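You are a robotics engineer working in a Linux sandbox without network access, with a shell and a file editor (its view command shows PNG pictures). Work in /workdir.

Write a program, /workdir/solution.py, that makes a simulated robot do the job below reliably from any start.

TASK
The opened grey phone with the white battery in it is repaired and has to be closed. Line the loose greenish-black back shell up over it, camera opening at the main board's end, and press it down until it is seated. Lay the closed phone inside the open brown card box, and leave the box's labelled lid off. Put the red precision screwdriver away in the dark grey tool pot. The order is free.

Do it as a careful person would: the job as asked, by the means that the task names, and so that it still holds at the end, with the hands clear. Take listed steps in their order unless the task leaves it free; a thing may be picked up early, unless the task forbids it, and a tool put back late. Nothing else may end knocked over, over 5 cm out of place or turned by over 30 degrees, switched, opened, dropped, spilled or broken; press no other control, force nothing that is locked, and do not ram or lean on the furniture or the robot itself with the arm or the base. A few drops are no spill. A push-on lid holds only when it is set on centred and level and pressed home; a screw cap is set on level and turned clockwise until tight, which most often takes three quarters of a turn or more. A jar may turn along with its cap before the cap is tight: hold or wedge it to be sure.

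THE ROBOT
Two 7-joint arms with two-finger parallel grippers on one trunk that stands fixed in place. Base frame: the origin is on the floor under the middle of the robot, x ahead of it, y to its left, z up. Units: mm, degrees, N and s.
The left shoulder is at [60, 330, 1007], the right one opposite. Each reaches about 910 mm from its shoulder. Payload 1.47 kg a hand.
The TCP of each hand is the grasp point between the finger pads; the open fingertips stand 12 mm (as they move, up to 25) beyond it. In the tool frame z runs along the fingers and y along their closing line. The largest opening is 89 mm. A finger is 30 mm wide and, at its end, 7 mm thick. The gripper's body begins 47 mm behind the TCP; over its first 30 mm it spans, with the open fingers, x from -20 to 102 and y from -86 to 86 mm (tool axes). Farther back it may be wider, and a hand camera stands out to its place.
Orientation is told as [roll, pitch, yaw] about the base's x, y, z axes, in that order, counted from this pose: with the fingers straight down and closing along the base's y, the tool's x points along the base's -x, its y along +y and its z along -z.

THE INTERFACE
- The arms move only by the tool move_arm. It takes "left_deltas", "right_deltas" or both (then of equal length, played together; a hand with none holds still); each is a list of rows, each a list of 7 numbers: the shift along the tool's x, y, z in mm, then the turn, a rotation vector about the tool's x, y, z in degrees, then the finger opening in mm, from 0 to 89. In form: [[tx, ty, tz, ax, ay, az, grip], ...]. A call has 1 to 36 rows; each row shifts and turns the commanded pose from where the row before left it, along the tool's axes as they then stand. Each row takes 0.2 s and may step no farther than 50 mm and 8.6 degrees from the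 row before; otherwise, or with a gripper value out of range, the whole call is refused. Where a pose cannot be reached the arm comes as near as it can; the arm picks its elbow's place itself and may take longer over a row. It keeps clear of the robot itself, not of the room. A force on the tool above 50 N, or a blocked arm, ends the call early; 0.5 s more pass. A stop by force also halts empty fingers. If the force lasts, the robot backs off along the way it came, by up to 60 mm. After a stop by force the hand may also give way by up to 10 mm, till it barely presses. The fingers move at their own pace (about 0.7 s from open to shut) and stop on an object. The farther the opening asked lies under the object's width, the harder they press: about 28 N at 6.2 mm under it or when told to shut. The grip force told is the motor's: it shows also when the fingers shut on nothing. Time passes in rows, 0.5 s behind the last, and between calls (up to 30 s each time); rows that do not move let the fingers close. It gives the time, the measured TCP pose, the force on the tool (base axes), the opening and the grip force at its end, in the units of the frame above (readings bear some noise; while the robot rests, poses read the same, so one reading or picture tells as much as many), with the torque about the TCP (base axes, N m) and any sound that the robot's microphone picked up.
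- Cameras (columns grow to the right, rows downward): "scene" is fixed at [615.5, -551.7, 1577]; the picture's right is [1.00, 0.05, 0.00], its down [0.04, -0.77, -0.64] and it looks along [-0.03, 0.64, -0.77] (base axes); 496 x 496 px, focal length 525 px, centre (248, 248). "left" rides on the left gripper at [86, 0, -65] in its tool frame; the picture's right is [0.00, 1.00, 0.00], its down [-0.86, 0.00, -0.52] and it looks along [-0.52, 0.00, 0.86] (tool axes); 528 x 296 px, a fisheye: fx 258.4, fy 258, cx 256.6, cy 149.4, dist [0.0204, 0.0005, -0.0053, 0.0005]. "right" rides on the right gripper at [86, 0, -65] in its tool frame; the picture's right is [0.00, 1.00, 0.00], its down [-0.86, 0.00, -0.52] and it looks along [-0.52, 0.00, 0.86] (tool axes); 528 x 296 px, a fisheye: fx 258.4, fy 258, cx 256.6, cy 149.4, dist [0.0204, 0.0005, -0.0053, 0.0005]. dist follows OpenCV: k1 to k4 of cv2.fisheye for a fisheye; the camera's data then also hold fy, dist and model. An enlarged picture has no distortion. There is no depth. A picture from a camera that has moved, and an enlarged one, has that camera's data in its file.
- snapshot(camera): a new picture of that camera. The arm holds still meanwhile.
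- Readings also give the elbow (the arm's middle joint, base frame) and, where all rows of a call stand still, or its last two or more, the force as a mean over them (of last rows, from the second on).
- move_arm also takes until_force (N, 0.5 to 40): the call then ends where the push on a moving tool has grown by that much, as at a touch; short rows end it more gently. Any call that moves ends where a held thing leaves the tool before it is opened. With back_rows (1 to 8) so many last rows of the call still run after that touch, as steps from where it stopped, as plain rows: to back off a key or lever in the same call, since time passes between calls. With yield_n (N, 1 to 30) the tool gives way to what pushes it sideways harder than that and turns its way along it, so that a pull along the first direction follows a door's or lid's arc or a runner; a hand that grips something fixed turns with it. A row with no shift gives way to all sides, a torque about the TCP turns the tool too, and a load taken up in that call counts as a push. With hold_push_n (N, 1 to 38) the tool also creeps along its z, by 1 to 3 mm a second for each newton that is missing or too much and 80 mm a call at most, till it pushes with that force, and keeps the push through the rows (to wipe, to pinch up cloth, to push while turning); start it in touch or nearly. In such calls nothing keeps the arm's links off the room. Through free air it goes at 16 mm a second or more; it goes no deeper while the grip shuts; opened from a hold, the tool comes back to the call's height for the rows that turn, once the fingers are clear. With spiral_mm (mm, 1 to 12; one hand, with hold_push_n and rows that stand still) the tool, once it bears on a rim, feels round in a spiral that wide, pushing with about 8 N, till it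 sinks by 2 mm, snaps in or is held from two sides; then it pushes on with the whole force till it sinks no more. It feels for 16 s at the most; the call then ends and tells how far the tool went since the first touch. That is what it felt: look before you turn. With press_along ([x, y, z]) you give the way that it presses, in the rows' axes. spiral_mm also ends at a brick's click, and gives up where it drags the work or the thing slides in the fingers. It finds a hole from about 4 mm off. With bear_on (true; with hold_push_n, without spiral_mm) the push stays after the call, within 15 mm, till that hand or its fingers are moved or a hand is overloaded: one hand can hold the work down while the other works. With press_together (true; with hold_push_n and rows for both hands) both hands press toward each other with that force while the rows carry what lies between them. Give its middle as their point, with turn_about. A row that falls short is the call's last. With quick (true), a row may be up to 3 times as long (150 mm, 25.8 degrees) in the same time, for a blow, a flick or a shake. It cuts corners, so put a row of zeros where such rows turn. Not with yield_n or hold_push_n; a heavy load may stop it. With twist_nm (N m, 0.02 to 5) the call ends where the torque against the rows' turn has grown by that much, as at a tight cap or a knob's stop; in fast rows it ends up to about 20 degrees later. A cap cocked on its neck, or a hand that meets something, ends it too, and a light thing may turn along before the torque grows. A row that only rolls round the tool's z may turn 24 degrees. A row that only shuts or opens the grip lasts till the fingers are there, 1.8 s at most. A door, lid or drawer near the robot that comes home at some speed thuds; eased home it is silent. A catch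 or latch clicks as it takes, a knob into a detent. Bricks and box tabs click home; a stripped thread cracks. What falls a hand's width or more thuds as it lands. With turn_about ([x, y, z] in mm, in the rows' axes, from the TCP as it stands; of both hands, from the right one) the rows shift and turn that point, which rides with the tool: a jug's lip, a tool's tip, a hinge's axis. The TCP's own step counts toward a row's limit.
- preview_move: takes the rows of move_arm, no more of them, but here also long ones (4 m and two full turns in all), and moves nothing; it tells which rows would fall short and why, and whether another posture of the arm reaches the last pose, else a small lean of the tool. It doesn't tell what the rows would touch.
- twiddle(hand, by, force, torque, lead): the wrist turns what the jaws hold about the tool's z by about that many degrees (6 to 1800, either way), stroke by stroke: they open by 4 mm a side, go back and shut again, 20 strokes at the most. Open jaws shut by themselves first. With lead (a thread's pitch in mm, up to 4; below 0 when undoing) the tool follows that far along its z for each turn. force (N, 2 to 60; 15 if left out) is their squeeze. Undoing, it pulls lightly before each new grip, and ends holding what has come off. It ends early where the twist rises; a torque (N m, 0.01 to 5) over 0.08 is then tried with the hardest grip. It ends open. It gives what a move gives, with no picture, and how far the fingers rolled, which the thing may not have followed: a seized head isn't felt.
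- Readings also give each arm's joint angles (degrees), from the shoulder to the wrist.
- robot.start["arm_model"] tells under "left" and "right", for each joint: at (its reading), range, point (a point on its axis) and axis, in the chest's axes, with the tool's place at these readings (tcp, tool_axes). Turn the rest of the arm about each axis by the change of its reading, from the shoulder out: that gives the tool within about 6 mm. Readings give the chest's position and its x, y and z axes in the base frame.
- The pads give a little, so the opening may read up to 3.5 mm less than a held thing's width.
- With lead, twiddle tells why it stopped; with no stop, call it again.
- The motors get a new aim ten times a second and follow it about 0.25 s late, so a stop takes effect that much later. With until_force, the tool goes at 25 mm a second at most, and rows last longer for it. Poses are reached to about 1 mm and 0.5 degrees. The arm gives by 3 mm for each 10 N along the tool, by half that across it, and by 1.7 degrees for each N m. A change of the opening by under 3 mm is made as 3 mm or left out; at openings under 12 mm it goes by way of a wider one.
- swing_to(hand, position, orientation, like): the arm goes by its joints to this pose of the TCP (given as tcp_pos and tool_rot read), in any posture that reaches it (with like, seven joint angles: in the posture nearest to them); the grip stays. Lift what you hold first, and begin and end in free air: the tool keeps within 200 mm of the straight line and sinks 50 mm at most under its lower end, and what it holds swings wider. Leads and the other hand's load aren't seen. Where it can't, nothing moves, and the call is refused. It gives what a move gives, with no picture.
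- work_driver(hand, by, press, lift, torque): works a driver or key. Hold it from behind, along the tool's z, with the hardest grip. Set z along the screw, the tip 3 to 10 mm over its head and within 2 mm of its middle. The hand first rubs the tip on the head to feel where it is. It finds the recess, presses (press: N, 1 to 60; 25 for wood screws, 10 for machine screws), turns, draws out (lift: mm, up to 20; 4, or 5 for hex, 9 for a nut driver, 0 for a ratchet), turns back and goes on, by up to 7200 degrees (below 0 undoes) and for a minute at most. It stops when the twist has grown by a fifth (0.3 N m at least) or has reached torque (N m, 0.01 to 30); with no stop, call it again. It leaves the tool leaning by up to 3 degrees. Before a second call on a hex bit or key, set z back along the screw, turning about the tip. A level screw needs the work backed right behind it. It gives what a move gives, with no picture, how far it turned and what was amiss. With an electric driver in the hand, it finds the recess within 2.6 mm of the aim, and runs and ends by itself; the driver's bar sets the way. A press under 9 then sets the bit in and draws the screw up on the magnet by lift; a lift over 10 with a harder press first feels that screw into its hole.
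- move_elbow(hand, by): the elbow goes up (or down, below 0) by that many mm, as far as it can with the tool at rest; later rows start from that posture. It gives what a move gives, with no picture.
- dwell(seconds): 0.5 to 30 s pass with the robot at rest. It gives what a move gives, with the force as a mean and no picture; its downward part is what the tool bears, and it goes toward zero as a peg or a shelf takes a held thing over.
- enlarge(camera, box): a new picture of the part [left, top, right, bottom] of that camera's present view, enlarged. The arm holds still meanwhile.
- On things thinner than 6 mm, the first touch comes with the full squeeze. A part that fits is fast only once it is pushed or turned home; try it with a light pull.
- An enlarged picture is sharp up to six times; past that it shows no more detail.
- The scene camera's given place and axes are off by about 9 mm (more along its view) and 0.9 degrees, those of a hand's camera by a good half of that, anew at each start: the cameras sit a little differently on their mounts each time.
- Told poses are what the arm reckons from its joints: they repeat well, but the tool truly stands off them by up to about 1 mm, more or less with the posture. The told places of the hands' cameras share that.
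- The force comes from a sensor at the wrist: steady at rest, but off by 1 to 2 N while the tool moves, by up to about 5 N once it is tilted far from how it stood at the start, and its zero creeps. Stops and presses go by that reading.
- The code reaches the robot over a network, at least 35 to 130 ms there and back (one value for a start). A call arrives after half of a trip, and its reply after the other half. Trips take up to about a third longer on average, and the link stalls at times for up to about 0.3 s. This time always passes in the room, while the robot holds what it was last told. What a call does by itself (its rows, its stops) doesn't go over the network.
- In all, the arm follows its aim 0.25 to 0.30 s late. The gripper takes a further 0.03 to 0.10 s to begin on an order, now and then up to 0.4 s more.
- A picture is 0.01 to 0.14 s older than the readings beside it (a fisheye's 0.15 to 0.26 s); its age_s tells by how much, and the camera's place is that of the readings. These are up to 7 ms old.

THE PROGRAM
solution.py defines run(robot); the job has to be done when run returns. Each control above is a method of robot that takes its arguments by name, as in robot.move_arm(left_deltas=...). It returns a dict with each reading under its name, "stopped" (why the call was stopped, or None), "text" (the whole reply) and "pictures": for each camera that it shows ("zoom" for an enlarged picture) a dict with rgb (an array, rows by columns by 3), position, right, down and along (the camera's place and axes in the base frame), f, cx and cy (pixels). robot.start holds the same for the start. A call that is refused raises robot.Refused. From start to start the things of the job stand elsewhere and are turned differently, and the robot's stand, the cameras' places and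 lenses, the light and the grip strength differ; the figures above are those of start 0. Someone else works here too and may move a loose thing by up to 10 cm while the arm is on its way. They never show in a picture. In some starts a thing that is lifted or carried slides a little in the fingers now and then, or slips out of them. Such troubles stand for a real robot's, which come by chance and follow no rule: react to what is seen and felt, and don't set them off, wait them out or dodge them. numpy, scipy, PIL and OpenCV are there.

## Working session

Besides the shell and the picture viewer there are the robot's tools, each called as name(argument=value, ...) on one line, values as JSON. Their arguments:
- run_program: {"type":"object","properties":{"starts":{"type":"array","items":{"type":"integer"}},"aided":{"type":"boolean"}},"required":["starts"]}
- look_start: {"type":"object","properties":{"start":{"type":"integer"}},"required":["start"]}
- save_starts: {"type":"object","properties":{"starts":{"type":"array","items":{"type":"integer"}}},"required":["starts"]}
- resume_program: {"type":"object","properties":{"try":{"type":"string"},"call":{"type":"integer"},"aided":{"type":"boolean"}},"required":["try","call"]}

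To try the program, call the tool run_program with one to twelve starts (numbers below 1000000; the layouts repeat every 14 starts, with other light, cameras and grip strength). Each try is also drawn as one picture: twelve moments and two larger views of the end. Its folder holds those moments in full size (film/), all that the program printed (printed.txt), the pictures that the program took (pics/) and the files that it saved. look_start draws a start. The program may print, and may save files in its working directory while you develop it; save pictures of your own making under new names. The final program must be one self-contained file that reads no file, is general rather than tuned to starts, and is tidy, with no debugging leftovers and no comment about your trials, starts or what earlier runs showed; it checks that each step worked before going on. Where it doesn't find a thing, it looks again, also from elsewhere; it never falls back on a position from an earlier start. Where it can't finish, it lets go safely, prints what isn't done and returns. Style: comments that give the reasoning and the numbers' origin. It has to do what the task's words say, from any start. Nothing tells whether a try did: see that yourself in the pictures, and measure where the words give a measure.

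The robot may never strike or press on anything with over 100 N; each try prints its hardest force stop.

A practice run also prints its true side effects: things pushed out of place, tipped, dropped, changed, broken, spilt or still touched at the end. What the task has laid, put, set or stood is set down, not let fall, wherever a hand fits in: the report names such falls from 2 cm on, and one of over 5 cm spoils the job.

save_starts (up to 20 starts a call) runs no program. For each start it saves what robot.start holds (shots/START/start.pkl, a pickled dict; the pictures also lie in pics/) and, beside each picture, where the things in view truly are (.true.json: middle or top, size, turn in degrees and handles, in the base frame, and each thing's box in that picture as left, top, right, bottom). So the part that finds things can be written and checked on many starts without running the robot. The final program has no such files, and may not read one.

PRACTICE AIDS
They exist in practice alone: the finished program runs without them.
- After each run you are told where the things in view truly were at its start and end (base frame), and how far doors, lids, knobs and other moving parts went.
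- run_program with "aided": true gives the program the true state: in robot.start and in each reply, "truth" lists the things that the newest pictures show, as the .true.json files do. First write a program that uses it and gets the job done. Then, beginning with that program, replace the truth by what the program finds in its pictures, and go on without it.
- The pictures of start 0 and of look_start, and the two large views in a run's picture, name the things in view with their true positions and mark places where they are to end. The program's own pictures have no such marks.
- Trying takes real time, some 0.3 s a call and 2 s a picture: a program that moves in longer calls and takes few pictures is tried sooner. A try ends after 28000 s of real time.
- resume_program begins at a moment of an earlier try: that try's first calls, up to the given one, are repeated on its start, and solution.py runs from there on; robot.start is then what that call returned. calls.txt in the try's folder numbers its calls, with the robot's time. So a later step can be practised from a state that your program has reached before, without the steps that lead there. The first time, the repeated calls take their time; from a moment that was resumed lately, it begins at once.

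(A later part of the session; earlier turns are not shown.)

```bash
cd /workdir; cat parts/1_head.py; cat parts/3_arm.py
```

```text
"""Close the repaired phone, lay it in its box and put the red screwdriver in the pot.

All is in mm, degrees and N, in the robot's base frame. A pose is a 4 x 4 matrix. A
thing's own frame has its origin under its middle, x towards its head (the main board,
the camera opening, the blade) and z up.
"""
import collections
import contextlib
import itertools
import operator

import cv2
import numpy as np
from scipy.spatial.transform import Rotation

BENCH = 750.0       # height of the bench top; every grasp feels for it again
first = operator.itemgetter(0)


class Failed(Exception):
    """A step did not work; the text tells what was seen or felt."""


# ---------------------------------------------------------------- poses

def shift(x=0.0, y=0.0, z=0.0):
    pose = np.eye(4)
    pose[:3, 3] = x, y, z
    return pose


def turn(roll=0.0, pitch=0.0, yaw=0.0):
    pose = np.eye(4)
    pose[:3, :3] = Rotation.from_euler("xyz", [roll, pitch, yaw], degrees=True).as_matrix()
    return pose


def standing(x, y, yaw=0.0, z=BENCH):
    return shift(x, y, z) @ turn(yaw=yaw)


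def laid_flat(pose, z=BENCH):
    return standing(*pose[:2, 3], yaw_of(pose), z)


def inverse(pose):
    return np.linalg.inv(pose)


def place(poses, points):
    """Points given in a pose's frame, in the base frame; for one pose or a stack of them."""
    return np.asarray(points, float) @ np.swapaxes(poses[..., :3, :3], -1, -2) + poses[..., None, :3, 3]


def yaw_of(pose):
    return np.degrees(np.arctan2(pose[1, 0], pose[0, 0]))


def slope_of(pose):
    """How far the pose's z leans from the vertical."""
    return np.degrees(np.arccos(np.clip(pose[2, 2], -1, 1)))


def apart(one, other):
    """The distance and the angle between two poses."""
    angle = Rotation.from_matrix(one[:3, :3].T @ other[:3, :3]).magnitude()
    return np.linalg.norm(one[:3, 3] - other[:3, 3]), np.degrees(angle)


def wrapped(angle):
    return (angle + 180) % 360 - 180


def unit(vectors):
    return vectors / np.maximum(np.linalg.norm(vectors, axis=-1, keepdims=True), 1e-9)


def corners(*axes):
    """Every combination of the values given for each axis."""
    return np.array(list(itertools.product(*axes)), float)


def wire_frame(block, spacing):
    """Points along the edges of the block that these corners span."""
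    low, high = block.min(0), block.max(0)
    grid = corners(*(np.linspace(a, b, 2 + int((b - a) / spacing)) for a, b in zip(low, high)))
    return grid[((grid == low) | (grid == high)).sum(1) >= 2]


def fingertip(opening):
    """How far the fingertips stand beyond the TCP. The fingers ride on links 55 mm long,
    which gives the told 12 mm when open and 25 mm when shut."""
    return np.sqrt(55 ** 2 - (opening / 2 - 9) ** 2) - 30


# ---------------------------------------------------------------- the room and the arms

OPEN = 89.0
DOWN = turn(roll=180)       # fingers straight down, the camera on the +x side
NADIR = 31.0                # at this tilt of the tool its camera looks straight down
HOVER = 45.0                # this far over a grasp, the fingertips clear the box's rim
AMPLE = 15.0                # room to spare that covers the errors of sight and of the arm's path
TIGHTEST = -6.0             # the blocks that stand for the hand are that much too large at their corners


def tool_pose(x, y, z, roll, tilt, heading):
    """The camera is on the heading's side; a tilt above 0 leans the fingers that way too."""
    return shift(x, y, z) @ turn(roll, -tilt, heading) @ DOWN


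def corner_at(x, tilt, heading, opening):
    """The tool's pose that sets the lowest corner of the fingers (30 mm wide) at (x, 0, 0)."""
    return tool_pose(x, 0, 0, 0, tilt, heading) @ shift(15 * np.sign(tilt), 0, -fingertip(opening))


class Room:
    """Where things were last seen, and how far points are from them."""

    def __init__(self):
        self.seen, self.bottle = {}, None

    def beside(self, kind, points):
        """How far points are from a thing, as seen from above."""
        x, y, _ = np.moveaxis(place(inverse(self.seen[kind]), points), -1, 0)
        if kind is POT:     # a tube, with a wall 3.5 mm thick
            return abs(np.hypot(x, y) - 33.25) - 1.75
        return np.maximum(abs(x) - kind.size[0] / 2, abs(y) - kind.size[1] / 2)

    def clearance(self, points, ignore=()):
        """The least gap of each set of points (sets, points, 3) to any thing."""
        gaps = [np.full(points.shape[:2], 1e3)]
        if self.bottle is not None:
            aside = np.linalg.norm(points[..., :2] - self.bottle, axis=-1) - BOTTLE_RADIUS
            gaps.append(np.maximum(aside, points[..., 2] - BENCH - BOTTLE_HEIGHT))
        if POT in self.seen:
            # A shelf stands behind the work, so the hand stays within 45 mm beyond the pot's
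            # middle, or 130 mm beyond another thing's (half its length, and the camera).
            ends = [pose[0, 3] + (45 if kind is POT else 130) for kind, pose in self.seen.items()]
            gaps.append(max(ends) - points[..., 0])
        for kind, pose in self.seen.items():
            if kind not in ignore:
                gap = np.maximum(self.beside(kind, points), points[..., 2] - pose[2, 3] - kind.size[2])
                # Flat things are better avoided but bar no way: the hand comes down by touch.
                gaps.append(gap if kind in (BOX, POT) else np.maximum(gap, 3))
        return np.min(gaps, axis=(0, 2))


class Arm:
    """One arm: its readings, its moves and its camera."""

    def __init__(self, robot, name, room):
        self.robot, self.name, self.room = robot, name, room
        self.side = 1 if name == "left" else -1
        self.shoulder = np.add(robot.start["chest position"], robot.start["arm_model"][name]["point"][0])
        self.grip = OPEN
        self.load, self.hold = None, None       # the kind that it holds, and its pose in the tool frame
        self.read(robot.start)
        self.free_height = self.pose[2, 3]      # where its last way through free air ended
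        self.lens = robot.start["pictures"][name]
        camera = np.eye(4)
        camera[:3] = np.transpose([self.lens[key] for key in ("right", "down", "along", "position")])
        self.mount, self.calibrated = inverse(self.pose) @ camera, False

    def read(self, reply):
        position, angles, force, self.opening = (
            reply[f"{self.name}_{key}"] for key in ("tcp_pos", "tool_rot", "force", "width"))
        self.pose = shift(*position) @ turn(*angles) @ turn(pitch=180)
        self.force = np.array(reply.get(f"{self.name}_mean force", force), float)

    def load_corners(self):
        return place(self.pose @ self.hold, self.load.hull)

    # ------------------------------------------------ where it can go

    def margins(self, poses, opening, working_at=(), loaded=False):
        """The room (mm, AMPLE at most) that each tool pose leaves to the arm's limits and to
        things. The fingers and their load may come close to what they are working at."""
        poses = np.reshape(poses, (-1, 4, 4))
        # From the arm's model: the last joint lies 247 mm behind the TCP, the wrist 76 mm
        # beside it, and that 649 mm from the shoulder at most.
        along = poses[:, :3, 2]
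        last_joint = poses[:, :3, 3] - 247 * along
        line = last_joint - self.shoulder
        outward = unit(line - (line * along).sum(1, keepdims=True) * along)
        wrist = last_joint - 76 * outward
        reach = 649 - 8 - np.linalg.norm(wrist - self.shoulder, axis=1)
        # The last joint ends at 175 degrees; the elbow's place may add 15 to this estimate.
        roll = 160 - np.degrees(np.arccos(np.clip((outward * poses[:, :3, 0]).sum(1), -1, 1)))
        links = np.stack([last_joint + 80 * along, last_joint + 40 * along, last_joint,
                          *(wrist + share * (self.shoulder - wrist) for share in (0, 0.08, 0.16, 0.24))], axis=1)
        body = place(poses, np.vstack([wire_frame(block, 20) for block in [*body_blocks(opening), CAMERA_BLOCK]]))
        fingers = [wire_frame(block, 8) for block in finger_blocks(opening)]
        if loaded:
            fingers.append(place(self.hold, wire_frame(self.load.hull, 15)))
        return np.min([
            np.full(len(poses), AMPLE), reach / 2, roll,
            self.room.clearance(links) - 55,                    # the links' radius
            self.room.clearance(body),
            body[..., 2].min(1) - BENCH - 18,                   # odds and ends lie up to 18 mm high
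            self.room.clearance(place(poses, np.vstack(fingers)), working_at)], axis=0)

    def figures(self, pose):
        """A pose as tool_pose takes it. The heading is counted on from the direction of the
        arm, so that going from one to another never turns the wrist past its end."""
        roll, pitch, yaw = Rotation.from_matrix((pose @ DOWN)[:3, :3]).as_euler("xyz", degrees=True)
        radial = self.radial(pose)
        return np.array([*pose[:3, 3], roll, -pitch, radial + wrapped(yaw - radial)])

    def radial(self, pose):
        x, y, _ = pose[:3, 3] - self.shoulder
        return np.degrees(np.arctan2(y, x))

    def path(self, stations, stride=None):
        """Poses from the present one through the stations, a row's step apart."""
        stride = stride or (25 if self.load else 40)
        figures, poses = [self.figures(pose) for pose in [self.pose, *stations]], []
        for start, end in zip(figures, figures[1:]):
            count = int(np.ceil(max(np.linalg.norm((end - start)[:3]) / stride, abs(end - start)[3:].sum() / 8)))
            poses += [tool_pose(*between) for between in np.linspace(start, end, count + 1)[1:]]
        return poses

    def route(self, goal):
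        """A clear way to a pose in free air: straight, else higher, else drawn back too."""
        def margins(poses):
            return self.margins(poses, self.grip, [self.load], loaded=bool(self.load))

        if margins(goal) < TIGHTEST:
            raise Failed(f"the {self.name} hand has no room at its goal")
        wanted, routes = min(10, *margins([self.pose, goal])) - 1, []
        for back, rise in itertools.product((0, 100, 200), (None, 0, 30, 70, 130, 220)):
            ends = [self.pose, goal]
            if rise is not None:
                ends = [shift(z=max(self.pose[2, 3], goal[2, 3]) + rise - pose[2, 3]) @ pose for pose in ends]
            drawn = [shift(*-back * unit(pose[:2, 2] + 0.2 * unit((pose[:3, 3] - self.shoulder)[:2]))) @ pose
                     for pose in ends]
            if apart(*ends)[1] > 90:
                # A wide turn is made with the fingers down. Swung round while they point along
                # the forearm, the wrist would roll over and lose much of its reach.
                middle = shift(*(drawn[0] + drawn[1])[:3, 3] / 2)
                if max(slope_of(pose @ DOWN) for pose in ends) > 40:
                    drawn.insert(1, middle @ tool_pose(0, 0, 0, 0, 15, self.radial(middle)))
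            poses = self.path([ends[0], *drawn, ends[1], goal]) or [goal]
            routes.append((margins(poses).min(), poses))
            if routes[-1][0] >= wanted:
                break
        margin, poses = max(routes, key=first)
        if margin < min(wanted, 0):
            raise Failed(f"the {self.name} hand has no clear way")
        return poses

    def detours(self, goal):
        """Other clear ways from the bench to a pose with raised fingers: the hand turns ahead
        near the start, 60 mm higher as its load then dips, and bows its way outward."""
        wanted = min(9, *self.margins([self.pose, goal], self.grip, [self.load], loaded=True)) - 1
        for x, y, bow in corners(range(-90, 31, 30), range(0, 161, 40), range(0, 151, 50)):
            there = shift(x, y * self.side, 60) @ self.pose
            turned = tool_pose(*there[:3, 3], 0, 15, self.radial(there))
            start, end = self.figures(turned), self.figures(goal)
            # Height and tilt, which the reach depends on, are there after 0.6 of the way.
            bowed = tool_pose(*start + (end - start) * [0.6, 0.6, 1, 0.6, 1, 0.6] + [bow, 0, 0, 0, 0, 0])
            poses = self.path([there, turned, bowed, goal])
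            if self.margins(poses, self.grip, [self.load], loaded=True).min() >= wanted:
                yield poses

    # ------------------------------------------------ moving

    def play(self, poses, rests=2, **options):
        """Run through poses. Rows count from the measured pose, so errors never add up."""
        rows = []
        for before, after in zip([self.pose, *poses], poses):
            step = inverse(before) @ after
            rows.append([*step[:3, 3], *Rotation.from_matrix(step[:3, :3]).as_rotvec(degrees=True), self.grip])
        rows += [[0, 0, 0, 0, 0, 0, self.grip]] * rests
        for start in range(0, len(rows), 36):
            deltas = {f"{self.name}_deltas": np.round(rows[start:start + 36], 3).tolist()}
            reply = self.robot.move_arm(**deltas, **options)
            self.read(reply)
            stopped = reply["stopped"] or ""
            if self.load and (self.opening < self.grip + 2 or "left the tool" in stopped):
                lost, self.load = self.load, None
                del self.room.seen[lost]
                raise Failed(f"the {lost.name} has left the fingers")
            if "as much as was asked" in stopped:       # the touch that until_force waits for
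                break
            if stopped:
                raise Failed(stopped)
        return reply

    def follow(self, poses):
        self.play(poses)
        if poses and np.greater(apart(self.pose, poses[-1]), (12, 4)).any():
            raise Failed(f"the {self.name} arm fell short")

    def go(self, goal, stride=None):
        self.follow(self.path([goal], stride))

    def travel(self, goal, way=None):
        self.follow(way or self.route(goal))
        self.free_height = goal[2, 3]

    def withdraw(self):
        """Straight up again to the height from which it came down."""
        self.go(shift(z=max(self.free_height - self.pose[2, 3], 0)) @ self.pose, 15)

    def touch_down(self, goal, beyond=8):
        """Come down on a pose, and a little beyond, till something is touched. Gives the height
        over the pose at which it stopped. The last 10 mm go slowly, as a stop takes 0.25 s;
        3 N lies above the 1 to 2 N by which the sensor is off in motion."""
        for height, stride in ((10, 3.5), (-beyond, 1.5)):
            if self.play(self.path([shift(z=height) @ goal], stride), 0, until_force=3)["stopped"]:
                break
        return self.pose[2, 3] - goal[2, 3]

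        self.grip = opening
        self.play([], 5)

    def release(self, opening):
        self.load = None
        self.set_grip(opening)

    # ------------------------------------------------ looking

    def picture(self, box):
        zoom = self.robot.enlarge(camera=self.name, box=[int(side) for side in box])["pictures"]["zoom"]
        return View(zoom, self.pose @ self.mount)

    def look(self, points):
        """An enlarged picture round these points, with the hand's own parts left out."""
        local = unit(place(inverse(self.pose @ self.mount), points))
        slopes = local[:, :2] / np.maximum(local[:, 2:], 0.45)      # an enlargement ends at 65 degrees
        # A fisheye's radius grows with the angle; its distortion adds under 3 per cent.
        focal, size = self.lens["f"], np.array(self.lens["rgb"].shape[1::-1])
        limit = np.tan(size / 2 / focal)
        inside = np.clip(slopes, -0.8 * limit, 0.8 * limit)
        middle = (inside.min(0) + inside.max(0)) / 2
        # An enlargement is square, so a box that is cut short by the picture's edge still does.
        half = np.minimum(max(abs(slopes - middle).max(), 0.1), limit - abs(middle) * [0, 1])
        box = [self.lens["cx"], self.lens["cy"]] + focal * np.arctan([middle - half, middle + half])
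        view = self.picture(np.clip(box, 0, size).ravel())
        for block in finger_blocks(self.opening) + body_blocks(self.opening):
            view.hide(place(self.pose, block))
        return view

    def calibrate(self):
        """The camera sits some mm off its told place; its own open fingers show by how much."""
        view, edges = self.picture([110, 250, 410, 290]), finger_edges(self.opening)
        freedom = (8, 8, 8, 0, 0, 0)
        _, pose = max((view.fit(edges, self.pose @ shift(*offset), freedom, 5)
                       for offset in corners(*[(-7, 0, 7)] * 3)), key=first)
        support, pose = view.fit(edges, pose, freedom, 1)
        if support > 0.6:
            self.mount, self.calibrated = inverse(pose) @ self.pose @ self.mount, True
```

```bash
cd /workdir; cat parts/2_vision.py
```

```text
# ---------------------------------------------------------------- what things look like

def soft(value, limit, width):
    """A step from 0 to 1 round the limit (downward if the width is below 0)."""
    return 0.5 + 0.5 * np.tanh((value - limit) / width)


def colour_match(name, log_rgb):
    """How well pixels suit a colour, from 0 to 1. Differences of logarithms don't change
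    with shade or exposure; the limits leave about 0.2 for a camera's colour cast."""
    red, green, blue = np.moveaxis(log_rgb, -1, 0)
    light = (red + green + blue) / 3
    tint = np.maximum(abs(red - blue), abs(red - green))
    if name == "black":
        return soft(light, 4.4, -0.3) * soft(tint, 0.45, -0.1)
    if name == "grey":
        return soft(light, 4.7, -0.3) * soft(tint, 0.4, -0.1)
    if name == "white":
        return soft(light, 4.5, 0.3) * soft(tint, 0.35, -0.1)
    if name == "brown":
        return soft(green - blue, 0.22, 0.1) * soft(red - green, 0.12, 0.1) * soft(red - blue, 1.3, -0.2)
    if name == "card":      # yellower (-0.14 by this measure) than the bench's wood (0.06)
        return colour_match("brown", log_rgb) * soft(red + blue - 2 * green, -0.03, -0.05)
    if name == "red":
        return soft(red - green, 0.65, 0.2) * soft(green - blue, 0.35, -0.15)
    if name == "blue":
        return soft(blue - red, 0.7, 0.2) * soft(blue - green, 0.1, 0.1)
    return soft(green - red, 0.35, 0.15) * soft(green - blue, 0.1, 0.1)     # green


def edge(start, end, outward, lighter=0, spacing=4.0):
    """Points on a straight edge, as rows of place, direction, outward side and which side
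    is lighter (1 the outer, -1 the inner, 0 either)."""
    start, end = np.array(start, float), np.array(end, float)
    count = max(2, round(np.linalg.norm(end - start) / spacing))
    rest = [*unit(end - start), *outward, lighter]
    return np.array([[*point, *rest] for point in np.linspace(start, end, count)])


def outline(length, width, radius, z, lighter=0, middle=(0, 0), spacing=4.0):
    """The same for a level rectangle with round corners."""
    half_x, half_y = length / 2 - radius, width / 2 - radius
    rim = [(np.array([sx * half_x, sy * half_y]), np.array([sx * np.cos(a), sy * np.sin(a)]))
           for sx, sy in itertools.product((-1, 1), repeat=2)
           for a in np.linspace(0, np.pi / 2, 2 + round(radius * 1.6 / spacing))[1:-1]]
    for side in (-1, 1):
        rim += [(np.array([x, side * half_y]), np.array([0, side]))
                for x in np.linspace(-half_x, half_x, 1 + round(2 * half_x / spacing))]
        rim += [(np.array([side * half_x, y]), np.array([side, 0]))
                for y in np.linspace(-half_y, half_y, 1 + round(2 * half_y / spacing))]
    return np.array([[*(middle + hub + radius * out), z, -out[1], out[0], 0, *out, 0, lighter]
                     for hub, out in rim])


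class Kind:
    """A kind of thing: its size, its edges, and patches (colour, x range, y range) on the
    level at which it shows from above. It looks the same again after so many turns (degrees)."""

    def __init__(self, name, size, level, edges, patches, turns=360):
        self.name, self.size, self.level, self.turns = name, np.array(size, float), level, turns
        self.edges = np.vstack(edges)
        self.patches = [(colour, corners(np.linspace(*xs, 9), np.linspace(*ys, 5), [level]))
                        for colour, xs, ys in patches]
        self.hull = corners([-size[0] / 2, size[0] / 2], [-size[1] / 2, size[1] / 2], [0, size[2]])


# The figures are the things' own, measured in rectified close-ups.
PHONE = Kind("opened phone", (151, 72, 6), 6, [
    outline(149, 71.8, 9.5, 5),
    edge((-51.5, -28, 6), (-51.5, 16, 6), (-1, 0, 0), -1),      # the battery's label
    edge((21.2, -16, 6), (21.2, 16, 6), (1, 0, 0), -1),
    edge((-49, -31.1, 6), (18, -31.1, 6), (0, -1, 0), -1),
    edge((-49, 18.8, 6), (18, 18.8, 6), (0, 1, 0), -1)],        # its purple stripe
    [("white", (-46, 6), (-28, 14))])
SHELL = Kind("back shell", (156, 77, 7), 5.5, [outline(152, 73.8, 10.5, 5.5, 1)],
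             [("black", (-68, 68), (-30, 30))], turns=180)
CLOSED = Kind("closed phone", (156, 77, 9), 7.5, [outline(152, 73.8, 10.5, 7.5, 1)],
              [("black", (-68, 68), (-30, 30))], turns=180)
# Fallen on the box's rim (34 mm up), it leans across or along itself, or lies on top.
LEANS = [(20, -28, 0), (20, 28, 0), (20, 0, -16), (20, 0, 16), (34, 0, 0)]      # height, roll, pitch
# The bright ring round the shell's camera opening (1 mm wide) tells its two ends apart.
RING = outline(12, 23, 6, 1.3, middle=(63.2, 16.9), spacing=2)
# Card in the middle: the lid is of the same size but has a white label there. Brown at both
# ends: else the floor's edge at one end and a shadow at the other would pass for the rim.
BOX = Kind("box", (185, 100, 34), 34, [outline(185, 100, 1, 34, spacing=5)],
           [("card", (-85, 85), (-43, 43)), ("card", (-40, 40), (-18, 18)),
            ("brown", (-90, -84), (-40, 40)), ("brown", (84, 90), (-40, 40))], turns=180)
# From its back: a black cap 2 mm thick, a neck, the red handle from -42.5 to 15.5, the blade.
DRIVER = Kind("screwdriver", (102, 10, 10), 4.5, [
    *[edge((-51, side * 4.9, 3.5), (-49, side * 4.9, 6.5), (0, side, 0), 1, 1) for side in (-1, 1)],
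    *[edge((-41, side * 3.3, 5), (8, side * 3.5, 4), (0, side, 0), spacing=3) for side in (-1, 1)],
    *[edge((20, side * 0.9, 3), (46, side * 0.9, 2), (0, side, 0)) for side in (-1, 1)],
    *[edge((x, -1.5, z), (x, 1.5, z), (1, 0, 0), spacing=1) for x, z in ((-51, 0.5), (-42.5, 8.3), (15.5, 4.6))]],
    [("black", (-50, -45), (-1.5, 1.5)), *[("red", xs, (-1.5, 1.5)) for xs in ((-37, -28), (-28, 3), (3, 12))]])
HANDLE_MIDDLE = -13.5
POT = Kind("pot", (70, 70, 80), 80,
           [outline(69, 69, 34.5, 80, spacing=3), outline(63, 63, 31.5, 80, 1, spacing=3)],
           [("grey", (-20, 20), (-20, 20))], turns=0)
BOTTLE_RADIUS, BOTTLE_HEIGHT = 43.0, 318.0


def finger_edges(opening):
    """The fingers' outline as their own camera sees it, in the tool frame."""
    tip, half, parts = fingertip(opening), opening / 2, []
    for side in (-1, 1):
        inner, outer = side * half, side * (half + 7.1)
        parts += [edge((-10, inner, tip), (10, inner, tip), (0, 0, 1), 1, 1.7),
                  edge((-15, inner, tip - 30), (-15, inner, tip - 5), (-1, 0, 0), 1, 2),
                  edge((15, outer, tip - 12), (15, outer, tip - 4), (0, side, 0), 1, 1.3),
                  edge((14.6, side * (half + 3), tip - 0.4), (14.6, side * (half + 6), tip - 0.4),
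                       (0.7, 0, 0.7), 1, 0.8)]
    return np.vstack(parts)


def finger_blocks(opening):
    """Blocks that enclose each finger's plate and the bar behind it (tool frame)."""
    tip, half = fingertip(opening), opening / 2
    return [corners([-wide, wide], [side * half, side * (half + thick)], [tip - 44, tip - short])
            for side in (-1, 1) for wide, thick, short in ((15, 7.5, 0), (8, 14, 8))]


def body_blocks(opening):
    """The same for the gripper's body, whose corners are cut off, and for its links, which
    span 58 mm a side when shut and 86 mm when open."""
    links = [corners([-16, 16], [side * max(opening / 2 - 22, 4), side * (58 + 0.32 * opening)],
                     [-68, fingertip(opening) - 42]) for side in (-1, 1)]
    return [corners([-38, 38], [-32, 32], [-140, -47]), corners([-23, 23], [-53, 53], [-140, -47]), *links]


CAMERA_BLOCK = corners([60, 102], [-20, 20], [-100, -55])
PEDESTAL = corners([-90, 90], [-90, 90], [0, 700])      # the robot's own black column (base frame)


# ---------------------------------------------------------------- finding them in pictures

class View:
    """An enlarged picture (it has no distortion) and the pose of its camera."""

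    def __init__(self, picture, camera):
        self.camera, self.focal = camera, picture["f"]
        self.centre = np.array([picture["cx"], picture["cy"]]) - 0.5
        # The 12 grey levels added keep the grain of dark parts from passing for edges.
        self.log = cv2.GaussianBlur(np.log(picture["rgb"].astype(np.float32) + 12), (0, 0), 0.7)
        self.clear = np.zeros(self.log.shape[:2], np.float32)
        self.clear[3:-3, 3:-3] = 1

    def project(self, points):
        local = (points - self.camera[:3, 3]) @ self.camera[:3, :3]
        return self.centre + self.focal * local[..., :2] / np.maximum(local[..., 2:], 3)

    def grain(self, point):
        """The size of a pixel at this point."""
        return max((point - self.camera[:3, 3]) @ self.camera[:3, 2], 3) / self.focal

    def hide(self, points):
        """Leave out what lies behind a convex body."""
        hull = cv2.convexHull(np.clip(self.project(points), -2e4, 2e4).round().astype(np.int32))
        cv2.fillConvexPoly(self.clear, hull, 0)
        cv2.polylines(self.clear, [hull], True, 0, 5)

    @staticmethod
    def read(image, pixels):
        grid = np.clip(pixels, -1e4, 1e4).astype(np.float32).reshape(len(pixels), -1, 2)
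        values = cv2.remap(image, grid, None, cv2.INTER_LINEAR, borderMode=cv2.BORDER_REPLICATE)
        return values.reshape(pixels.shape[:-1] + image.shape[2:])

    def shows(self, points):
        return self.read(self.clear, self.project(points)) > 0.99

    def colour_at(self, colour, points):
        """The match with a colour at each point; 0 where the point is hidden."""
        pixels = self.project(points)
        return colour_match(colour, self.read(self.log, pixels)) * self.read(self.clear, pixels)

    def nearby_edges(self, edges, pose, reach):
        """Search across each edge point for the picture's own edge, up to reach (pixels).
        Gives the pixels found, the search directions and their contrast, from 0 to 1."""
        points = place(pose, edges[:, :3])
        pixels = self.project(points)
        along = unit(self.project(points + edges[:, 3:6] @ pose[:3, :3].T) - pixels)
        across = along[:, ::-1] * [-1, 1]
        outward = self.project(points + edges[:, 6:9] @ pose[:3, :3].T) - pixels
        across *= np.where((across * outward).sum(1) < 0, -1, 1)[:, None]
        steps = np.arange(-reach - 1, reach + 1.1, 0.5)
        lines = pixels[:, None] + steps[:, None] * across[:, None]
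        profile = np.mean([self.read(self.log, lines + k * along[:, None]) for k in (-2, 0, 2)], axis=0)
        slope = np.gradient(profile, 0.5, axis=1)
        lighter = edges[:, 9:10]
        rise = np.where(lighter == 0, np.sqrt((slope ** 2).mean(2)), lighter * slope.mean(2))
        rise = rise * (self.read(self.clear, lines) > 0.99)
        # Of two edges the nearer one wins, unless the other is clearly stronger.
        peak = (rise[:, 1:-1] >= rise[:, :-2]) & (rise[:, 1:-1] > rise[:, 2:])
        merit = np.sqrt(np.maximum(rise[:, 1:-1], 0)) * peak * np.exp(-0.5 * (steps[1:-1] / reach) ** 2)
        rows, best = np.arange(len(edges)), merit.argmax(1) + 1
        before, top, after = rise[rows, best - 1], rise[rows, best], rise[rows, best + 1]
        offset = steps[best] + 0.25 * np.clip((before - after) / np.minimum(before - 2 * top + after, -1e-6), -1, 1)
        contrast = soft(top, 0.035, 0.02) * (merit.max(1) > 0) * self.shows(points)
        return pixels + offset[:, None] * across, across, contrast

    def fit(self, edges, start, freedom, reach, least=0.3):
        """Move a pose till its edges lie on the picture's. freedom tells how far it may well
        be off (x, y, z, roll, pitch, yaw in its own frame; 0 is fixed), reach how far to
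        search (mm). Gives the share of its visible edge points that agree, and the pose."""
        freedom = np.array(freedom, float)
        free = np.flatnonzero(freedom)

        def posed(values):
            change = np.zeros(6)
            change[free] = values * freedom[free]
            return start @ shift(*change[:3]) @ turn(*change[3:])

        def misses(values):
            return ((self.project(place(posed(values), edges[:, :3])) - found) * across).sum(1)

        values = np.zeros(len(free))
        widest = np.clip(reach / self.grain(start[:3, 3]), 2, 40)
        for pixels in np.geomspace(widest, 2, 5):
            found, across, contrast = self.nearby_edges(edges, posed(values), pixels)
            miss = misses(values)
            slopes = np.array([misses(values + 0.01 * axis) - miss for axis in np.eye(len(free))]).T / 0.01
            step = np.zeros(len(free))
            for _ in range(4):
                # Least squares that give stray points little say. Neighbouring points share
                # their errors, so each counts as good to 2 pixels only.
                weight = contrast / (1 + ((miss + slopes @ step) / (pixels / 3)) ** 2) / 2 ** 2
                step = -np.linalg.solve(slopes.T * weight @ slopes + np.eye(len(free)),
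                                        slopes.T @ (weight * miss) + values)
            values = values + step
        tolerance = np.hypot(1, 0.35 / self.grain(start[:3, 3]))    # a pixel, and the figures' own error
        agreeing = contrast * np.exp(-0.5 * (misses(values) / tolerance) ** 2)
        visible = self.shows(place(posed(values), edges[:, :3]))
        # Long sides tell nothing of where the ends are, so the edges across x count as much as
        # the rest. Where less than the least share shows, the points left can't score well.
        ends = edges[:, 6] ** 2
        shares = [agreeing @ part / max(visible @ part, least * part.sum()) for part in (ends, 1 - ends)]
        return np.mean(shares), posed(values)

    def colours_suit(self, kind, pose):
        """The poorest match among the kind's visible patches; 1 if all are hidden."""
        matches = [1.0]
        for colour, points in kind.patches:
            points = place(pose, points)
            points = points[self.shows(points)]
            if len(points) >= 8:
                matches.append(self.colour_at(colour, points).mean())
        return min(matches)

    def candidates(self, kind, middle, radius, count=8):
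        """The likeliest poses of a kind within radius of middle: its edges and patches are
        correlated, at every turn, with the picture as rectified to their level."""
        cell = 1.5 if kind in (DRIVER, POT) else 2.2
        rim = int(np.hypot(*kind.size[:2]) / 2 / cell) + 2
        span = np.arange(-int(radius / cell) - rim, int(radius / cell) + rim + 1) * cell
        xs, ys = np.meshgrid(middle[0] + span, middle[1] + span, indexing="ij")
        pixels = self.project(np.dstack([xs, ys, np.full_like(xs, BENCH + kind.level)]))
        blur = 0.4 * cell / self.grain(np.array([*middle, BENCH]))
        flat, clear = self.read(cv2.GaussianBlur(self.log, (0, 0), min(blur, 4)), pixels), self.read(self.clear, pixels)
        # Edge directions as doubled angles, so that light-to-dark and dark-to-light agree.
        dx, dy = np.gradient(flat, axis=(0, 1))
        xx, yy, xy = (cv2.GaussianBlur(m.mean(2), (0, 0), 1.0) for m in (dx * dx, dy * dy, dx * dy))
        layers = [(xx - yy) / (xx + yy + 0.03 ** 2), 2 * xy / (xx + yy + 0.03 ** 2)]
        layers += [colour_match(colour, flat) for colour, _ in kind.patches]
        layers = (np.dstack(layers) * clear[..., None]).astype(np.float32)
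        best = np.full((len(span) - 2 * rim,) * 2, -np.inf)
        best_yaw = np.zeros_like(best)
        for yaw in np.arange(0, max(kind.turns, 1), 4):
            pose, stamp = turn(yaw=yaw), np.zeros((2 * rim + 1, 2 * rim + 1, layers.shape[2]), np.float32)
            nx, ny, _ = place(pose, kind.edges[:, 6:9]).T
            marks = [(kind.edges[:, :3], nx * nx - ny * ny), (kind.edges[:, :3], 2 * nx * ny)]
            marks += [(points, 0.5 / len(kind.patches)) for _, points in kind.patches]
            for layer, (points, value) in enumerate(marks):
                cells = (place(pose, points)[:, :2] / cell).round().astype(int) + rim
                np.add.at(stamp[..., layer], tuple(cells.T), value / len(points))
            score = cv2.matchTemplate(layers, stamp, cv2.TM_CCORR)
            best_yaw[score > best] = yaw
            best = np.maximum(best, score)
        poses = []
        for _ in range(count):
            i, j = np.unravel_index(best.argmax(), best.shape)
            poses.append(standing(xs[i + rim, 0], ys[0, j + rim], best_yaw[i, j]))
            gap = int(12 / cell)
            best[max(i - gap, 0):i + gap + 1, max(j - gap, 0):j + gap + 1] = -np.inf
        return poses

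    def ring_contrast(self, kind, pose):
        """How much lighter the ring's line is than the shell to both sides of it."""
        best = 0.0
        for dx, dy in itertools.product((-1.4, -0.7, 0, 0.7, 1.4), repeat=2):
            rings = [place(pose, RING[:, :3] + [dx, dy, kind.level] + k * RING[:, 6:9]) for k in (-2, 0, 2)]
            shown = self.shows(rings[1])
            if shown.mean() > 0.5:
                inner, line, outer = (self.read(self.log, self.project(ring[shown])).mean(1) for ring in rings)
                best = max(best, np.median(line - np.maximum(inner, outer)))
        return best

    def roughness(self, kind, pose):
        """By how many grey levels the brightness of its face commonly bends within 3 mm."""
        points = place(pose, corners(range(-66, 67, 4), range(-28, 29, 4), [kind.level]))
        lines = np.array([[points + step * pose[:3, axis] for step in (-3, 0, 3)] for axis in (0, 1)])
        grey = np.exp(self.read(self.log, self.project(lines)).mean(-1))
        bends = abs(np.diff(grey, 2, axis=1)).max(axis=(0, 1))[self.shows(lines).all(axis=(0, 1))]
        return np.median(bends) if len(bends) > 20 else 0.0

    def judge(self, kind, guess, least=0.3, leans=()):
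        """Fit a kind from a guess at its pose, lying flat or else in one of the leans. Gives
        a score, from 0 to 1, and the pose."""
        # Height is free too: it takes up the camera's error, and a thing may lie on another.
        freedom = (5, 5, 2, 0, 0, 4 if kind.turns else 0)
        fits = [self.fit(kind.edges, guess, freedom, 4, least)]
        if kind is DRIVER:      # its red handle fits either way round; the cap and blade don't
            back = fits[0][1] @ shift(HANDLE_MIDDLE) @ turn(yaw=180) @ shift(-HANDLE_MIDDLE)
            fits.append(self.fit(kind.edges, back, freedom, 3, least))
        if fits[0][0] < 0.75:
            ray = guess[:3, 3] - self.camera[:3, 3]
            for height, roll, pitch in leans:
                raised = standing(*(guess[:3, 3] + ray / ray[2] * (BENCH + height - guess[2, 3]))[:2],
                                  yaw_of(guess), BENCH + height)
                support, pose = self.fit(kind.edges, raised @ turn(roll, pitch), (6, 6, 4, 3, 3, 4), 7, least)
                # More freedom fits anything better, which is worth about 0.08.
                fits.append((support - 0.08, pose))
        score, pose = max(((support * soft(self.colours_suit(kind, pose), 0.25, 0.12), pose)
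                           for support, pose in fits), key=first)
        if kind in (SHELL, CLOSED):
            # Opened phones have the same outline and are as dark as a shell with glare on it,
            # but their roughness is 17 or more, a shell's 6 at most.
            score *= soft(self.roughness(kind, pose), 12, -2.5)
            if self.ring_contrast(kind, pose @ turn(yaw=180)) > self.ring_contrast(kind, pose) + 0.03:
                pose = pose @ turn(yaw=180)
        return score, pose

    def find(self, kind, middle, radius, least=0.3, leans=()):
        """The best score and pose of a kind within radius of middle."""
        guesses = self.candidates(kind, middle, radius)
        return max((self.judge(kind, guess, least, leans) for guess in guesses), key=first)

    def bottle(self):
        """Where the water bottle stands, by its label: a green band 164 to 176 mm up and a
        blue one above it. None if it doesn't show."""
        def match(middles):
            facing = np.arctan2(*(self.camera[:2, 3] - middles).T[::-1])
            angles = facing[:, None] + np.radians(np.linspace(-75, 75, 15))
            rings = middles[:, None] + BOTTLE_RADIUS * np.dstack([np.cos(angles), np.sin(angles)])
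            green, blue = (self.colour_at(colour, np.hstack([np.insert(rings, 2, BENCH + z, axis=2) for z in heights]))
                           for colour, heights in (("green", (166, 170, 174)), ("blue", (179, 191, 204))))
            return np.sqrt(green.mean(1) * blue.mean(1))

        middle = self.camera[:2, 3]
        for radius, step in ((450, 6), (12, 1)):
            span = np.arange(-radius, radius + 1, step)
            middles = middle + corners(span, span, [0])[:, :2]
            scores = match(middles)
            middle = middles[scores >= 0.95 * scores.max()].mean(0)
        return middle if scores.max() > 0.4 else None
```

```bash
cd /workdir; sed -n 1,330p parts/4_job.py
```

```text
# ---------------------------------------------------------------- the job

class Grip:
    """How a kind is taken: its width, the openings to come down with and to ask for, and
    grasps (tool poses in its frame) from places (x from middle, tilt, heading), the best first."""

    def __init__(self, width, wide, tight, places, middle=0.0):
        self.width, self.wide, self.tight = width, wide, tight
        self.grasps = [corner_at(middle + x, tilt, heading, width) for x, tilt, heading in places]

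    def opening(self, grasp):
        """A thing that lies askew between the fingers needs them wider apart, by 27 mm at 54 degrees."""
        return self.wide + 33 * abs(grasp[0, 1])

    def squared(self, grasp):
        """The grasp once the shutting fingers have turned the thing into line with them."""
        corner = shift(*place(grasp, [(-15, 0, fingertip(self.width))])[0])
        skew = wrapped(2 * yaw_of(grasp @ DOWN)) / 2
        return corner @ turn(yaw=-skew) @ inverse(corner) @ grasp


def both_ways(places, skews=(0,)):
    return [place for skew in skews for x, tilt in places for place in ((x, tilt, skew), (-x, tilt, 180 + skew))]


GRIPS = {
    # The thin shell gets 4 mm of squeeze (20 N), near its middle, so that it hangs level.
    SHELL: Grip(76.5, 86, 72.5, both_ways([(-8, NADIR), (-25, NADIR), (-8, 15), (-8, 45)])),
    # The phone is held off its middle, so that its far end can dip to the floor of the box,
    # which the fingers can't reach. Its power key lies 24 to 37 mm towards the head, and the
    # fingers cover 13 mm ahead of their corner: from that end, they hold it farther out.
    CLOSED: Grip(77, 86, 66, [(-26, NADIR, 0), (-26, 42, 0), (53, NADIR, 180), (53, 42, 180)]),
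    # The screwdriver, only to be moved on the bench, is held by its handle. Fallen far out or
    # beside the pot, it is reached only by a hand that leans more and comes down askew.
    DRIVER: Grip(7, 30, 0, both_ways([(-12, 5), (-12, 15)]) + both_ways(
        [(x, tilt) for tilt in (NADIR, 42, 53) for x in (-3, -20, 16)], sorted(range(-54, 55, 18), key=abs)),
        HANDLE_MIDDLE)}
# For the pot it is held by its cap, the hand leaning towards the blade with the camera
# behind. Tip down, the hand then points 20 degrees or more below level, camera on top.
CAP_GRASP = corner_at(-52.5, -20, 180, 8)
SKIM = 0.3          # the things are thin, so the fingertips shut just above the bench
LEAST = 2.0         # the least room with which a grasp is still tried
# The phone in the box: its far end on the floor (4 mm up) and 10 mm from the wall. At a dip
# of 12 degrees the bars behind the fingers, which don't fit in, stay just above the rim.
IN_BOX = shift(80, 0, 4) @ turn(pitch=12) @ shift(-78)
LOOKOUTS = ((560, 160), (640, 40), (500, 300))      # x and outward y, 350 mm over the bench
MOVED = 120.0       # the 10 cm by which someone may move a thing, and the error of sight
OVER_POT = 95.0     # lifted by this, the screwdriver's tip is 18 mm above the pot's rim
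TRIES = 10          # for each step; slips come by chance, so several in a row are no sign of a fault
LOOKS = 3           # sightings that may disagree before the step is begun anew


def lifted(pose, *heights):
    return np.array([shift(z=height) @ pose for height in heights])


def before_pot(tool):
    """From right above the pot the fingers hide it; from 90 mm farther back they don't."""
    return shift(*-90 * unit(tool[:2, 2]), OVER_POT) @ tool


def differ(one, other, distance, angle):
    """Whether two sightings of a thing lie farther apart than that."""
    return np.linalg.norm((one - other)[:2, 3]) > distance or abs(wrapped(yaw_of(one) - yaw_of(other))) > angle


class Job:
    def __init__(self, robot):
        self.troubles = (Failed, robot.Refused)
        self.room = Room()
        self.seen = self.room.seen
        self.arms = [Arm(robot, name, self.room) for name in ("right", "left")]
        self.working = list(self.arms)
        self.loose = {PHONE, SHELL, DRIVER, BOX, POT}       # what there is to be seen on the bench
        self.lost = set()                                   # what has to be looked for all over it
        self.homes = {}                                     # where things lay when they were first lifted
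        self.lookouts = collections.deque(LOOKOUTS)
        # A shell that didn't snap was laid amiss; so later aims are 1 mm off, each another way.
        self.aims = itertools.cycle([shift(), shift(y=-1), shift(x=1), shift(y=1), shift(x=-1)])

    # ------------------------------------------------ finding things

    def use(self, arm):
        """Take the other arm out of the way: up, back and to its own side."""
        for other in self.working:
            if other is not arm:
                other.travel(tool_pose(420, 440 * other.side, BENCH + 360, 0, 15, 0))
        self.working = [arm] if arm else []

    def survey(self, *needed):
        """Look from above with each hand, from one place after another, till the needed things
        show. Things in full view score 0.7 or more, look-alikes under 0.6. One that stays
        hidden, as the phone does under its shell, keeps the place where it was last seen."""
        for x, y in self.lookouts:
            self.lost.update(self.loose - self.seen.keys())
            sightings = {kind: [] for kind in self.loose}
            for arm in reversed(self.arms):
                self.use(arm)
                arm.grip = OPEN
                arm.travel(tool_pose(x, y * arm.side, BENCH + 350, 0, NADIR, 0))
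                if not arm.calibrated:
                    arm.calibrate()
                middle = arm.pose[:2, 3] + [120, 0]
                view = arm.look(place(standing(*middle), [(0, -380, 0), (0, 380, 0)]))
                view.hide(PEDESTAL)
                bottle = view.bottle()
                if bottle is not None:
                    self.room.bottle = bottle
                for kind, found in sightings.items():
                    area = (middle, 340) if kind in self.lost else (self.seen[kind][:2, 3], MOVED)
                    found.append(view.find(kind, *area, 0.9, LEANS if kind is CLOSED else ()))
            for kind, found in sightings.items():
                score, pose = max(found, key=first)
                # A known place gives way only to a clear sighting elsewhere.
                if score > 0.6 and kind in self.lost or score > 0.75 and differ(pose, self.seen[kind], 15, 8):
                    self.seen[kind] = pose
                    self.lost.discard(kind)
            if self.lost.isdisjoint(needed) and all(arm.calibrated for arm in self.arms):
                return
        missing = [kind.name for kind in needed if kind not in self.seen]
        if missing:
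            raise Failed(f"can't find the {' or the '.join(missing)}")

    def look_at(self, arm, kind, pose, border=15):
        """A picture of a thing at this pose. What the hand holds is measured in it, then left out."""
        points = place(pose, (kind.hull + border * np.sign(kind.hull)) * [1, 1, 0] + [0, 0, kind.level])
        if arm.load in (SHELL, CLOSED):
            view = arm.look(np.vstack([points, arm.load_corners()]))
            self.measure_hold(arm, view)
        else:
            view = arm.look(points)
        if arm.load:
            view.hide(arm.load_corners())
        elif kind is BOX and CLOSED in self.seen:
            view.hide(place(self.seen[CLOSED], CLOSED.hull))
        return view

    def measure_hold(self, arm, view):
        """A flat thing may slide along the fingers, and tips easily about their closing line."""
        fits, pinch = [], shift(-15, 0, fingertip(arm.opening))
        for slide, tip in itertools.product((0, -12, 12), (0, -8, 8, -16, 16, -25, 25)):
            guess = arm.pose @ pinch @ turn(pitch=tip) @ inverse(pinch) @ arm.hold @ shift(slide)
            fits.append(view.fit(arm.load.edges, guess, (6, 2, 4, 2, 8, 2), 4))
            if fits[-1][0] > 0.75:
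                break
        support, pose = max(fits, key=first)
        if support < 0.45:
            raise Failed(f"can't make out the {arm.load.name} in the fingers")
        arm.hold = inverse(arm.pose) @ pose

    def measure_swing(self, arm):
        """The screwdriver may swing about its cap; where its red ends tells by how much."""
        view = arm.look(arm.load_corners())
        holds = np.array([arm.hold @ shift(-50, 0, 5) @ turn(pitch=angle) @ shift(50, 0, -5)
                          for angle in range(-14, 21, 2)])
        handle, blade = (view.colour_at("red", place(arm.pose @ holds, corners(np.linspace(*xs, 9), [-1, 0, 1], [4])))
                         for xs in ((-12, 12), (22, 46)))
        scores = handle.mean(1) - blade.mean(1)
        if scores.max() < 0.45:
            raise Failed("the screwdriver isn't straight in the fingers")
        arm.hold = holds[scores.argmax()]

    def relocate(self, arm, kind, leans=()):
        """See a thing again where it was, else as far off as someone may have moved it. Tells
        whether it is still about where it was."""
        before = self.seen[kind]
        view, guess = self.look_at(arm, kind, before), laid_flat(before) if leans else before
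        score, pose = view.judge(kind, guess, leans=leans)
        if score < 0.75:        # seen from afar, it may be 10 mm off, and a fit finds it from 4 mm
            guesses = [guess @ shift(*offset) for offset in corners((-7, 0, 7), (-7, 0, 7))]
            score, pose = max((view.judge(kind, guess, leans=leans) for guess in guesses), key=first)
        if score < 0.75:
            _, guess = self.look_at(arm, kind, before, MOVED).find(kind, before[:2, 3], MOVED, leans=leans)
            # A wide picture is so coarse that any veined top may pass; only a close-up counts.
            elsewhere = self.look_at(arm, kind, guess).judge(kind, guess, leans=leans)
            score, pose = max((score + 0.03, pose), elsewhere, key=first)
        if score < 0.58:
            self.lost.add(kind)
            self.lookouts.rotate(-1)        # were it a look-alike, the same view would show it again
            raise Failed(f"the {kind.name} is no longer where it was seen")
        self.seen[kind] = pose
        return not differ(pose, before, 10, 5)

    def confirm(self, arm, kind):
        """Measure a thing once more from close by, where the hand hides much of it. Tells
        whether it has stayed in its place."""
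        before = self.seen[kind]
        support, pose = self.look_at(arm, kind, before, 8).fit(kind.edges, before, (3, 2, 2, 0, 0, 1), 3, 0.15)
        # Seen along its length, only the screwdriver's sides can be relied on: half the score.
        if support < (0.35 if kind is DRIVER else 0.55) or differ(pose, before, 6, 3):
            return False
        self.seen[kind] = pose
        return True

    # ------------------------------------------------ taking things up and setting them down

    def margin_at(self, arm, kind, poses, grasp):
        """The room for a grasp, and for hovering over it, at each of the thing's poses."""
        tools = np.reshape(poses, (-1, 4, 4)) @ grasp
        return np.minimum(arm.margins(tools, GRIPS[kind].opening(grasp), [kind]),
                          arm.margins(shift(z=HOVER) @ tools, OPEN, [kind]))

    def take(self, kind, grasps, ease):
        """Pick a thing up with an arm and a grasp that also suit its goal; ease(arm, grasp)
        tells the room there. If none suits both, it is first moved to where one does."""
        options = [(ease(arm, grasp), arm, grasp) for arm in self.arms for grasp in grasps]
        most = max(options, key=first)[0]
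        if most < TIGHTEST:
            raise Failed(f"no hand can bring the {kind.name} to its place")
        options = [(arm, grasp) for room, arm, grasp in options if room >= min(most - 1, 5)]
        for _ in range(2 * LOOKS):      # it may have to be taken twice
            # Of grasps with 8 mm of room or more, the one listed first is taken.
            margin, arm, grasp = max(((min(8, *self.margin_at(arm, kind, self.seen[kind], grasp)), arm, grasp)
                                      for arm, grasp in options), key=first)
            if margin < LEAST:
                self.relay(kind, options)
            elif self.pick(arm, kind, grasp):
                return arm
        raise Failed(f"the {kind.name} doesn't lie still within reach")

    def free_spots(self, kind):
        """Free places for a thing near its first one, and how far each is from that (its corners' mean)."""
        home = self.homes.get(kind, self.seen[kind])
        steps = np.arange(-150, 151, 30)
        spots = np.array([standing(*home[:2, 3] + (dx, dy), yaw_of(home) + yaw)
                          for dx, dy, yaw in corners(steps, steps, range(0, 360, 20))])
        outlines = place(spots, wire_frame(kind.hull * [1, 1, 0], 15))
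        spots = spots[(self.room.clearance(outlines, [kind]) > 25) & (outlines[..., 0].min(1) >= self.front())]
        return spots, abs(place(spots, kind.hull) - place(home, kind.hull)).sum(2).mean(1)

    def front(self):
        """Only what lies behind the middle of some thing is known to be bench."""
        return min(pose[0, 3] for pose in [*self.seen.values(), *self.homes.values()])

    def relay(self, kind, takers):
        """Move a thing to a free spot at which one of the takers can grasp it. From far out,
        any free spot is a gain: a more upright hand can turn it there."""
        grip, here = GRIPS[kind], self.seen[kind]
        spots, ways = self.free_spots(kind)
        taking = np.max([self.margin_at(arm, kind, spots, grasp) for arm, grasp in takers], axis=0)
        if differ(here, self.homes.get(kind, here), 150, 180):
            taking = np.maximum(taking, LEAST + 1)
        # 1 mm of room is worth as much as 50 mm of way, or as 20 places in the list of grasps.
        spots, taking, cost = (values[taking > LEAST] for values in (spots, taking, ways / 50))
        options = []
        for (rank, grasp), arm in itertools.product(enumerate(grip.grasps), self.arms):
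            room = self.margin_at(arm, kind, here, grasp)[0]
            if room > LEAST and len(spots):
                options.append((min(room, 10) - rank / 20, arm, grasp))
        plans = []
        for merit, arm, grasp in sorted(options, key=first, reverse=True)[:12]:
            rooms = np.minimum(taking, self.margin_at(arm, kind, spots, grip.squared(grasp)))
            merits = np.where(rooms > LEAST, merit + np.minimum(rooms, merit + 5) - cost, -np.inf)
            if rooms.max() > LEAST:
                plans.append((merits.max(), arm, grasp, spots[merits.argmax()]))
        if not plans:
            raise Failed(f"no hand can move the {kind.name} to where it can be taken")
        _, arm, grasp, spot = max(plans, key=first)
        if self.pick(arm, kind, grasp):
            self.set_down(arm, spot)

    def pick(self, arm, kind, grasp):
        """Grasp and lift a thing. False if it has been moved, so that the plan is stale."""
        grip = GRIPS[kind]
        self.use(arm)
        arm.grip = OPEN
        arm.travel(shift(z=HOVER) @ self.seen[kind] @ grasp)
        if not self.relocate(arm, kind):
            return False
        arm.set_grip(grip.opening(grasp))
        pose, empty = self.seen[kind], arm.force
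        arm.touch_down(shift(z=max(BENCH - pose[2, 3], -8)) @ pose @ grasp, 10)
        level = place(arm.pose, np.vstack(finger_blocks(arm.opening)))[:, 2].min()
        # A finger that stops 4 mm above the thing's foot has landed on something.
        if level > max(BENCH, pose[2, 3]) + 4:
            arm.withdraw()
            return False
        # The fingers grow longer as they shut. A thing that lies on another is gripped at its own height.
        arm.go(shift(z=max(level + SKIM - pose[2, 3], -2.5)) @ pose @ grasp)
        if not self.confirm(arm, kind):
            arm.withdraw()
            return False
        arm.set_grip(grip.tight)
        if abs(arm.opening - grip.width) > 4 or arm.opening < grip.tight + 2:
            shut = arm.opening
            arm.set_grip(grip.wide)
            raise Failed(f"the fingers shut to {shut} mm, not on the {kind.name}")
        # The fingers have centred and squared it; along them it lies as seen.
        along = (grasp @ inverse(arm.pose) @ self.seen[kind])[0, 3]
        arm.load, arm.hold = kind, inverse(grip.squared(grasp)) @ shift(along, 0, -SKIM)
        self.homes.setdefault(kind, self.seen[kind])
        arm.go(shift(z=25) @ arm.pose, 8)
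        if kind is not DRIVER:
            self.measure_hold(arm, arm.look(arm.load_corners()))
            if slope_of(arm.pose @ arm.hold) > 6:
                raise Failed(f"the {kind.name} sags in the fingers")
            self.weigh(arm, empty)
        return True

    def weigh(self, arm, empty):
        """Only a seated shell brings the phone along: together they weigh 1.8 N, the shell 0.3 N."""
        arm.set_grip(arm.grip)
        kind = arm.load
        closed = empty[2] - arm.force[2] > 1.0
        if closed != (kind is CLOSED):
            self.set_down(arm, self.seen[kind])
            self.note_closed(closed)
            raise Failed(f"the shell {'is seated already' if closed else 'came off the phone'}")

    def note_closed(self, closed):
        before, after = ((SHELL, PHONE), (CLOSED,)) if closed else ((CLOSED,), (SHELL, PHONE))
        pose = self.seen[before[0]]
        for kind in before:
            self.seen.pop(kind, None)
        self.seen.update(dict.fromkeys(after, laid_flat(pose)))
        self.loose = self.loose.difference(before).union(after)

    def set_down(self, arm, pose):
        arm.travel(shift(z=25) @ pose @ inverse(arm.hold))
        arm.touch_down(pose @ inverse(arm.hold))
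        self.let_go(arm, pose)

    def let_go(self, arm, pose):
        """Open the fingers on a thing that stands at this pose, and lift them clear of it."""
        self.seen[arm.load] = pose
        arm.release(GRIPS[arm.load].wide)
        arm.go(shift(z=HOVER) @ arm.pose, 15)
```

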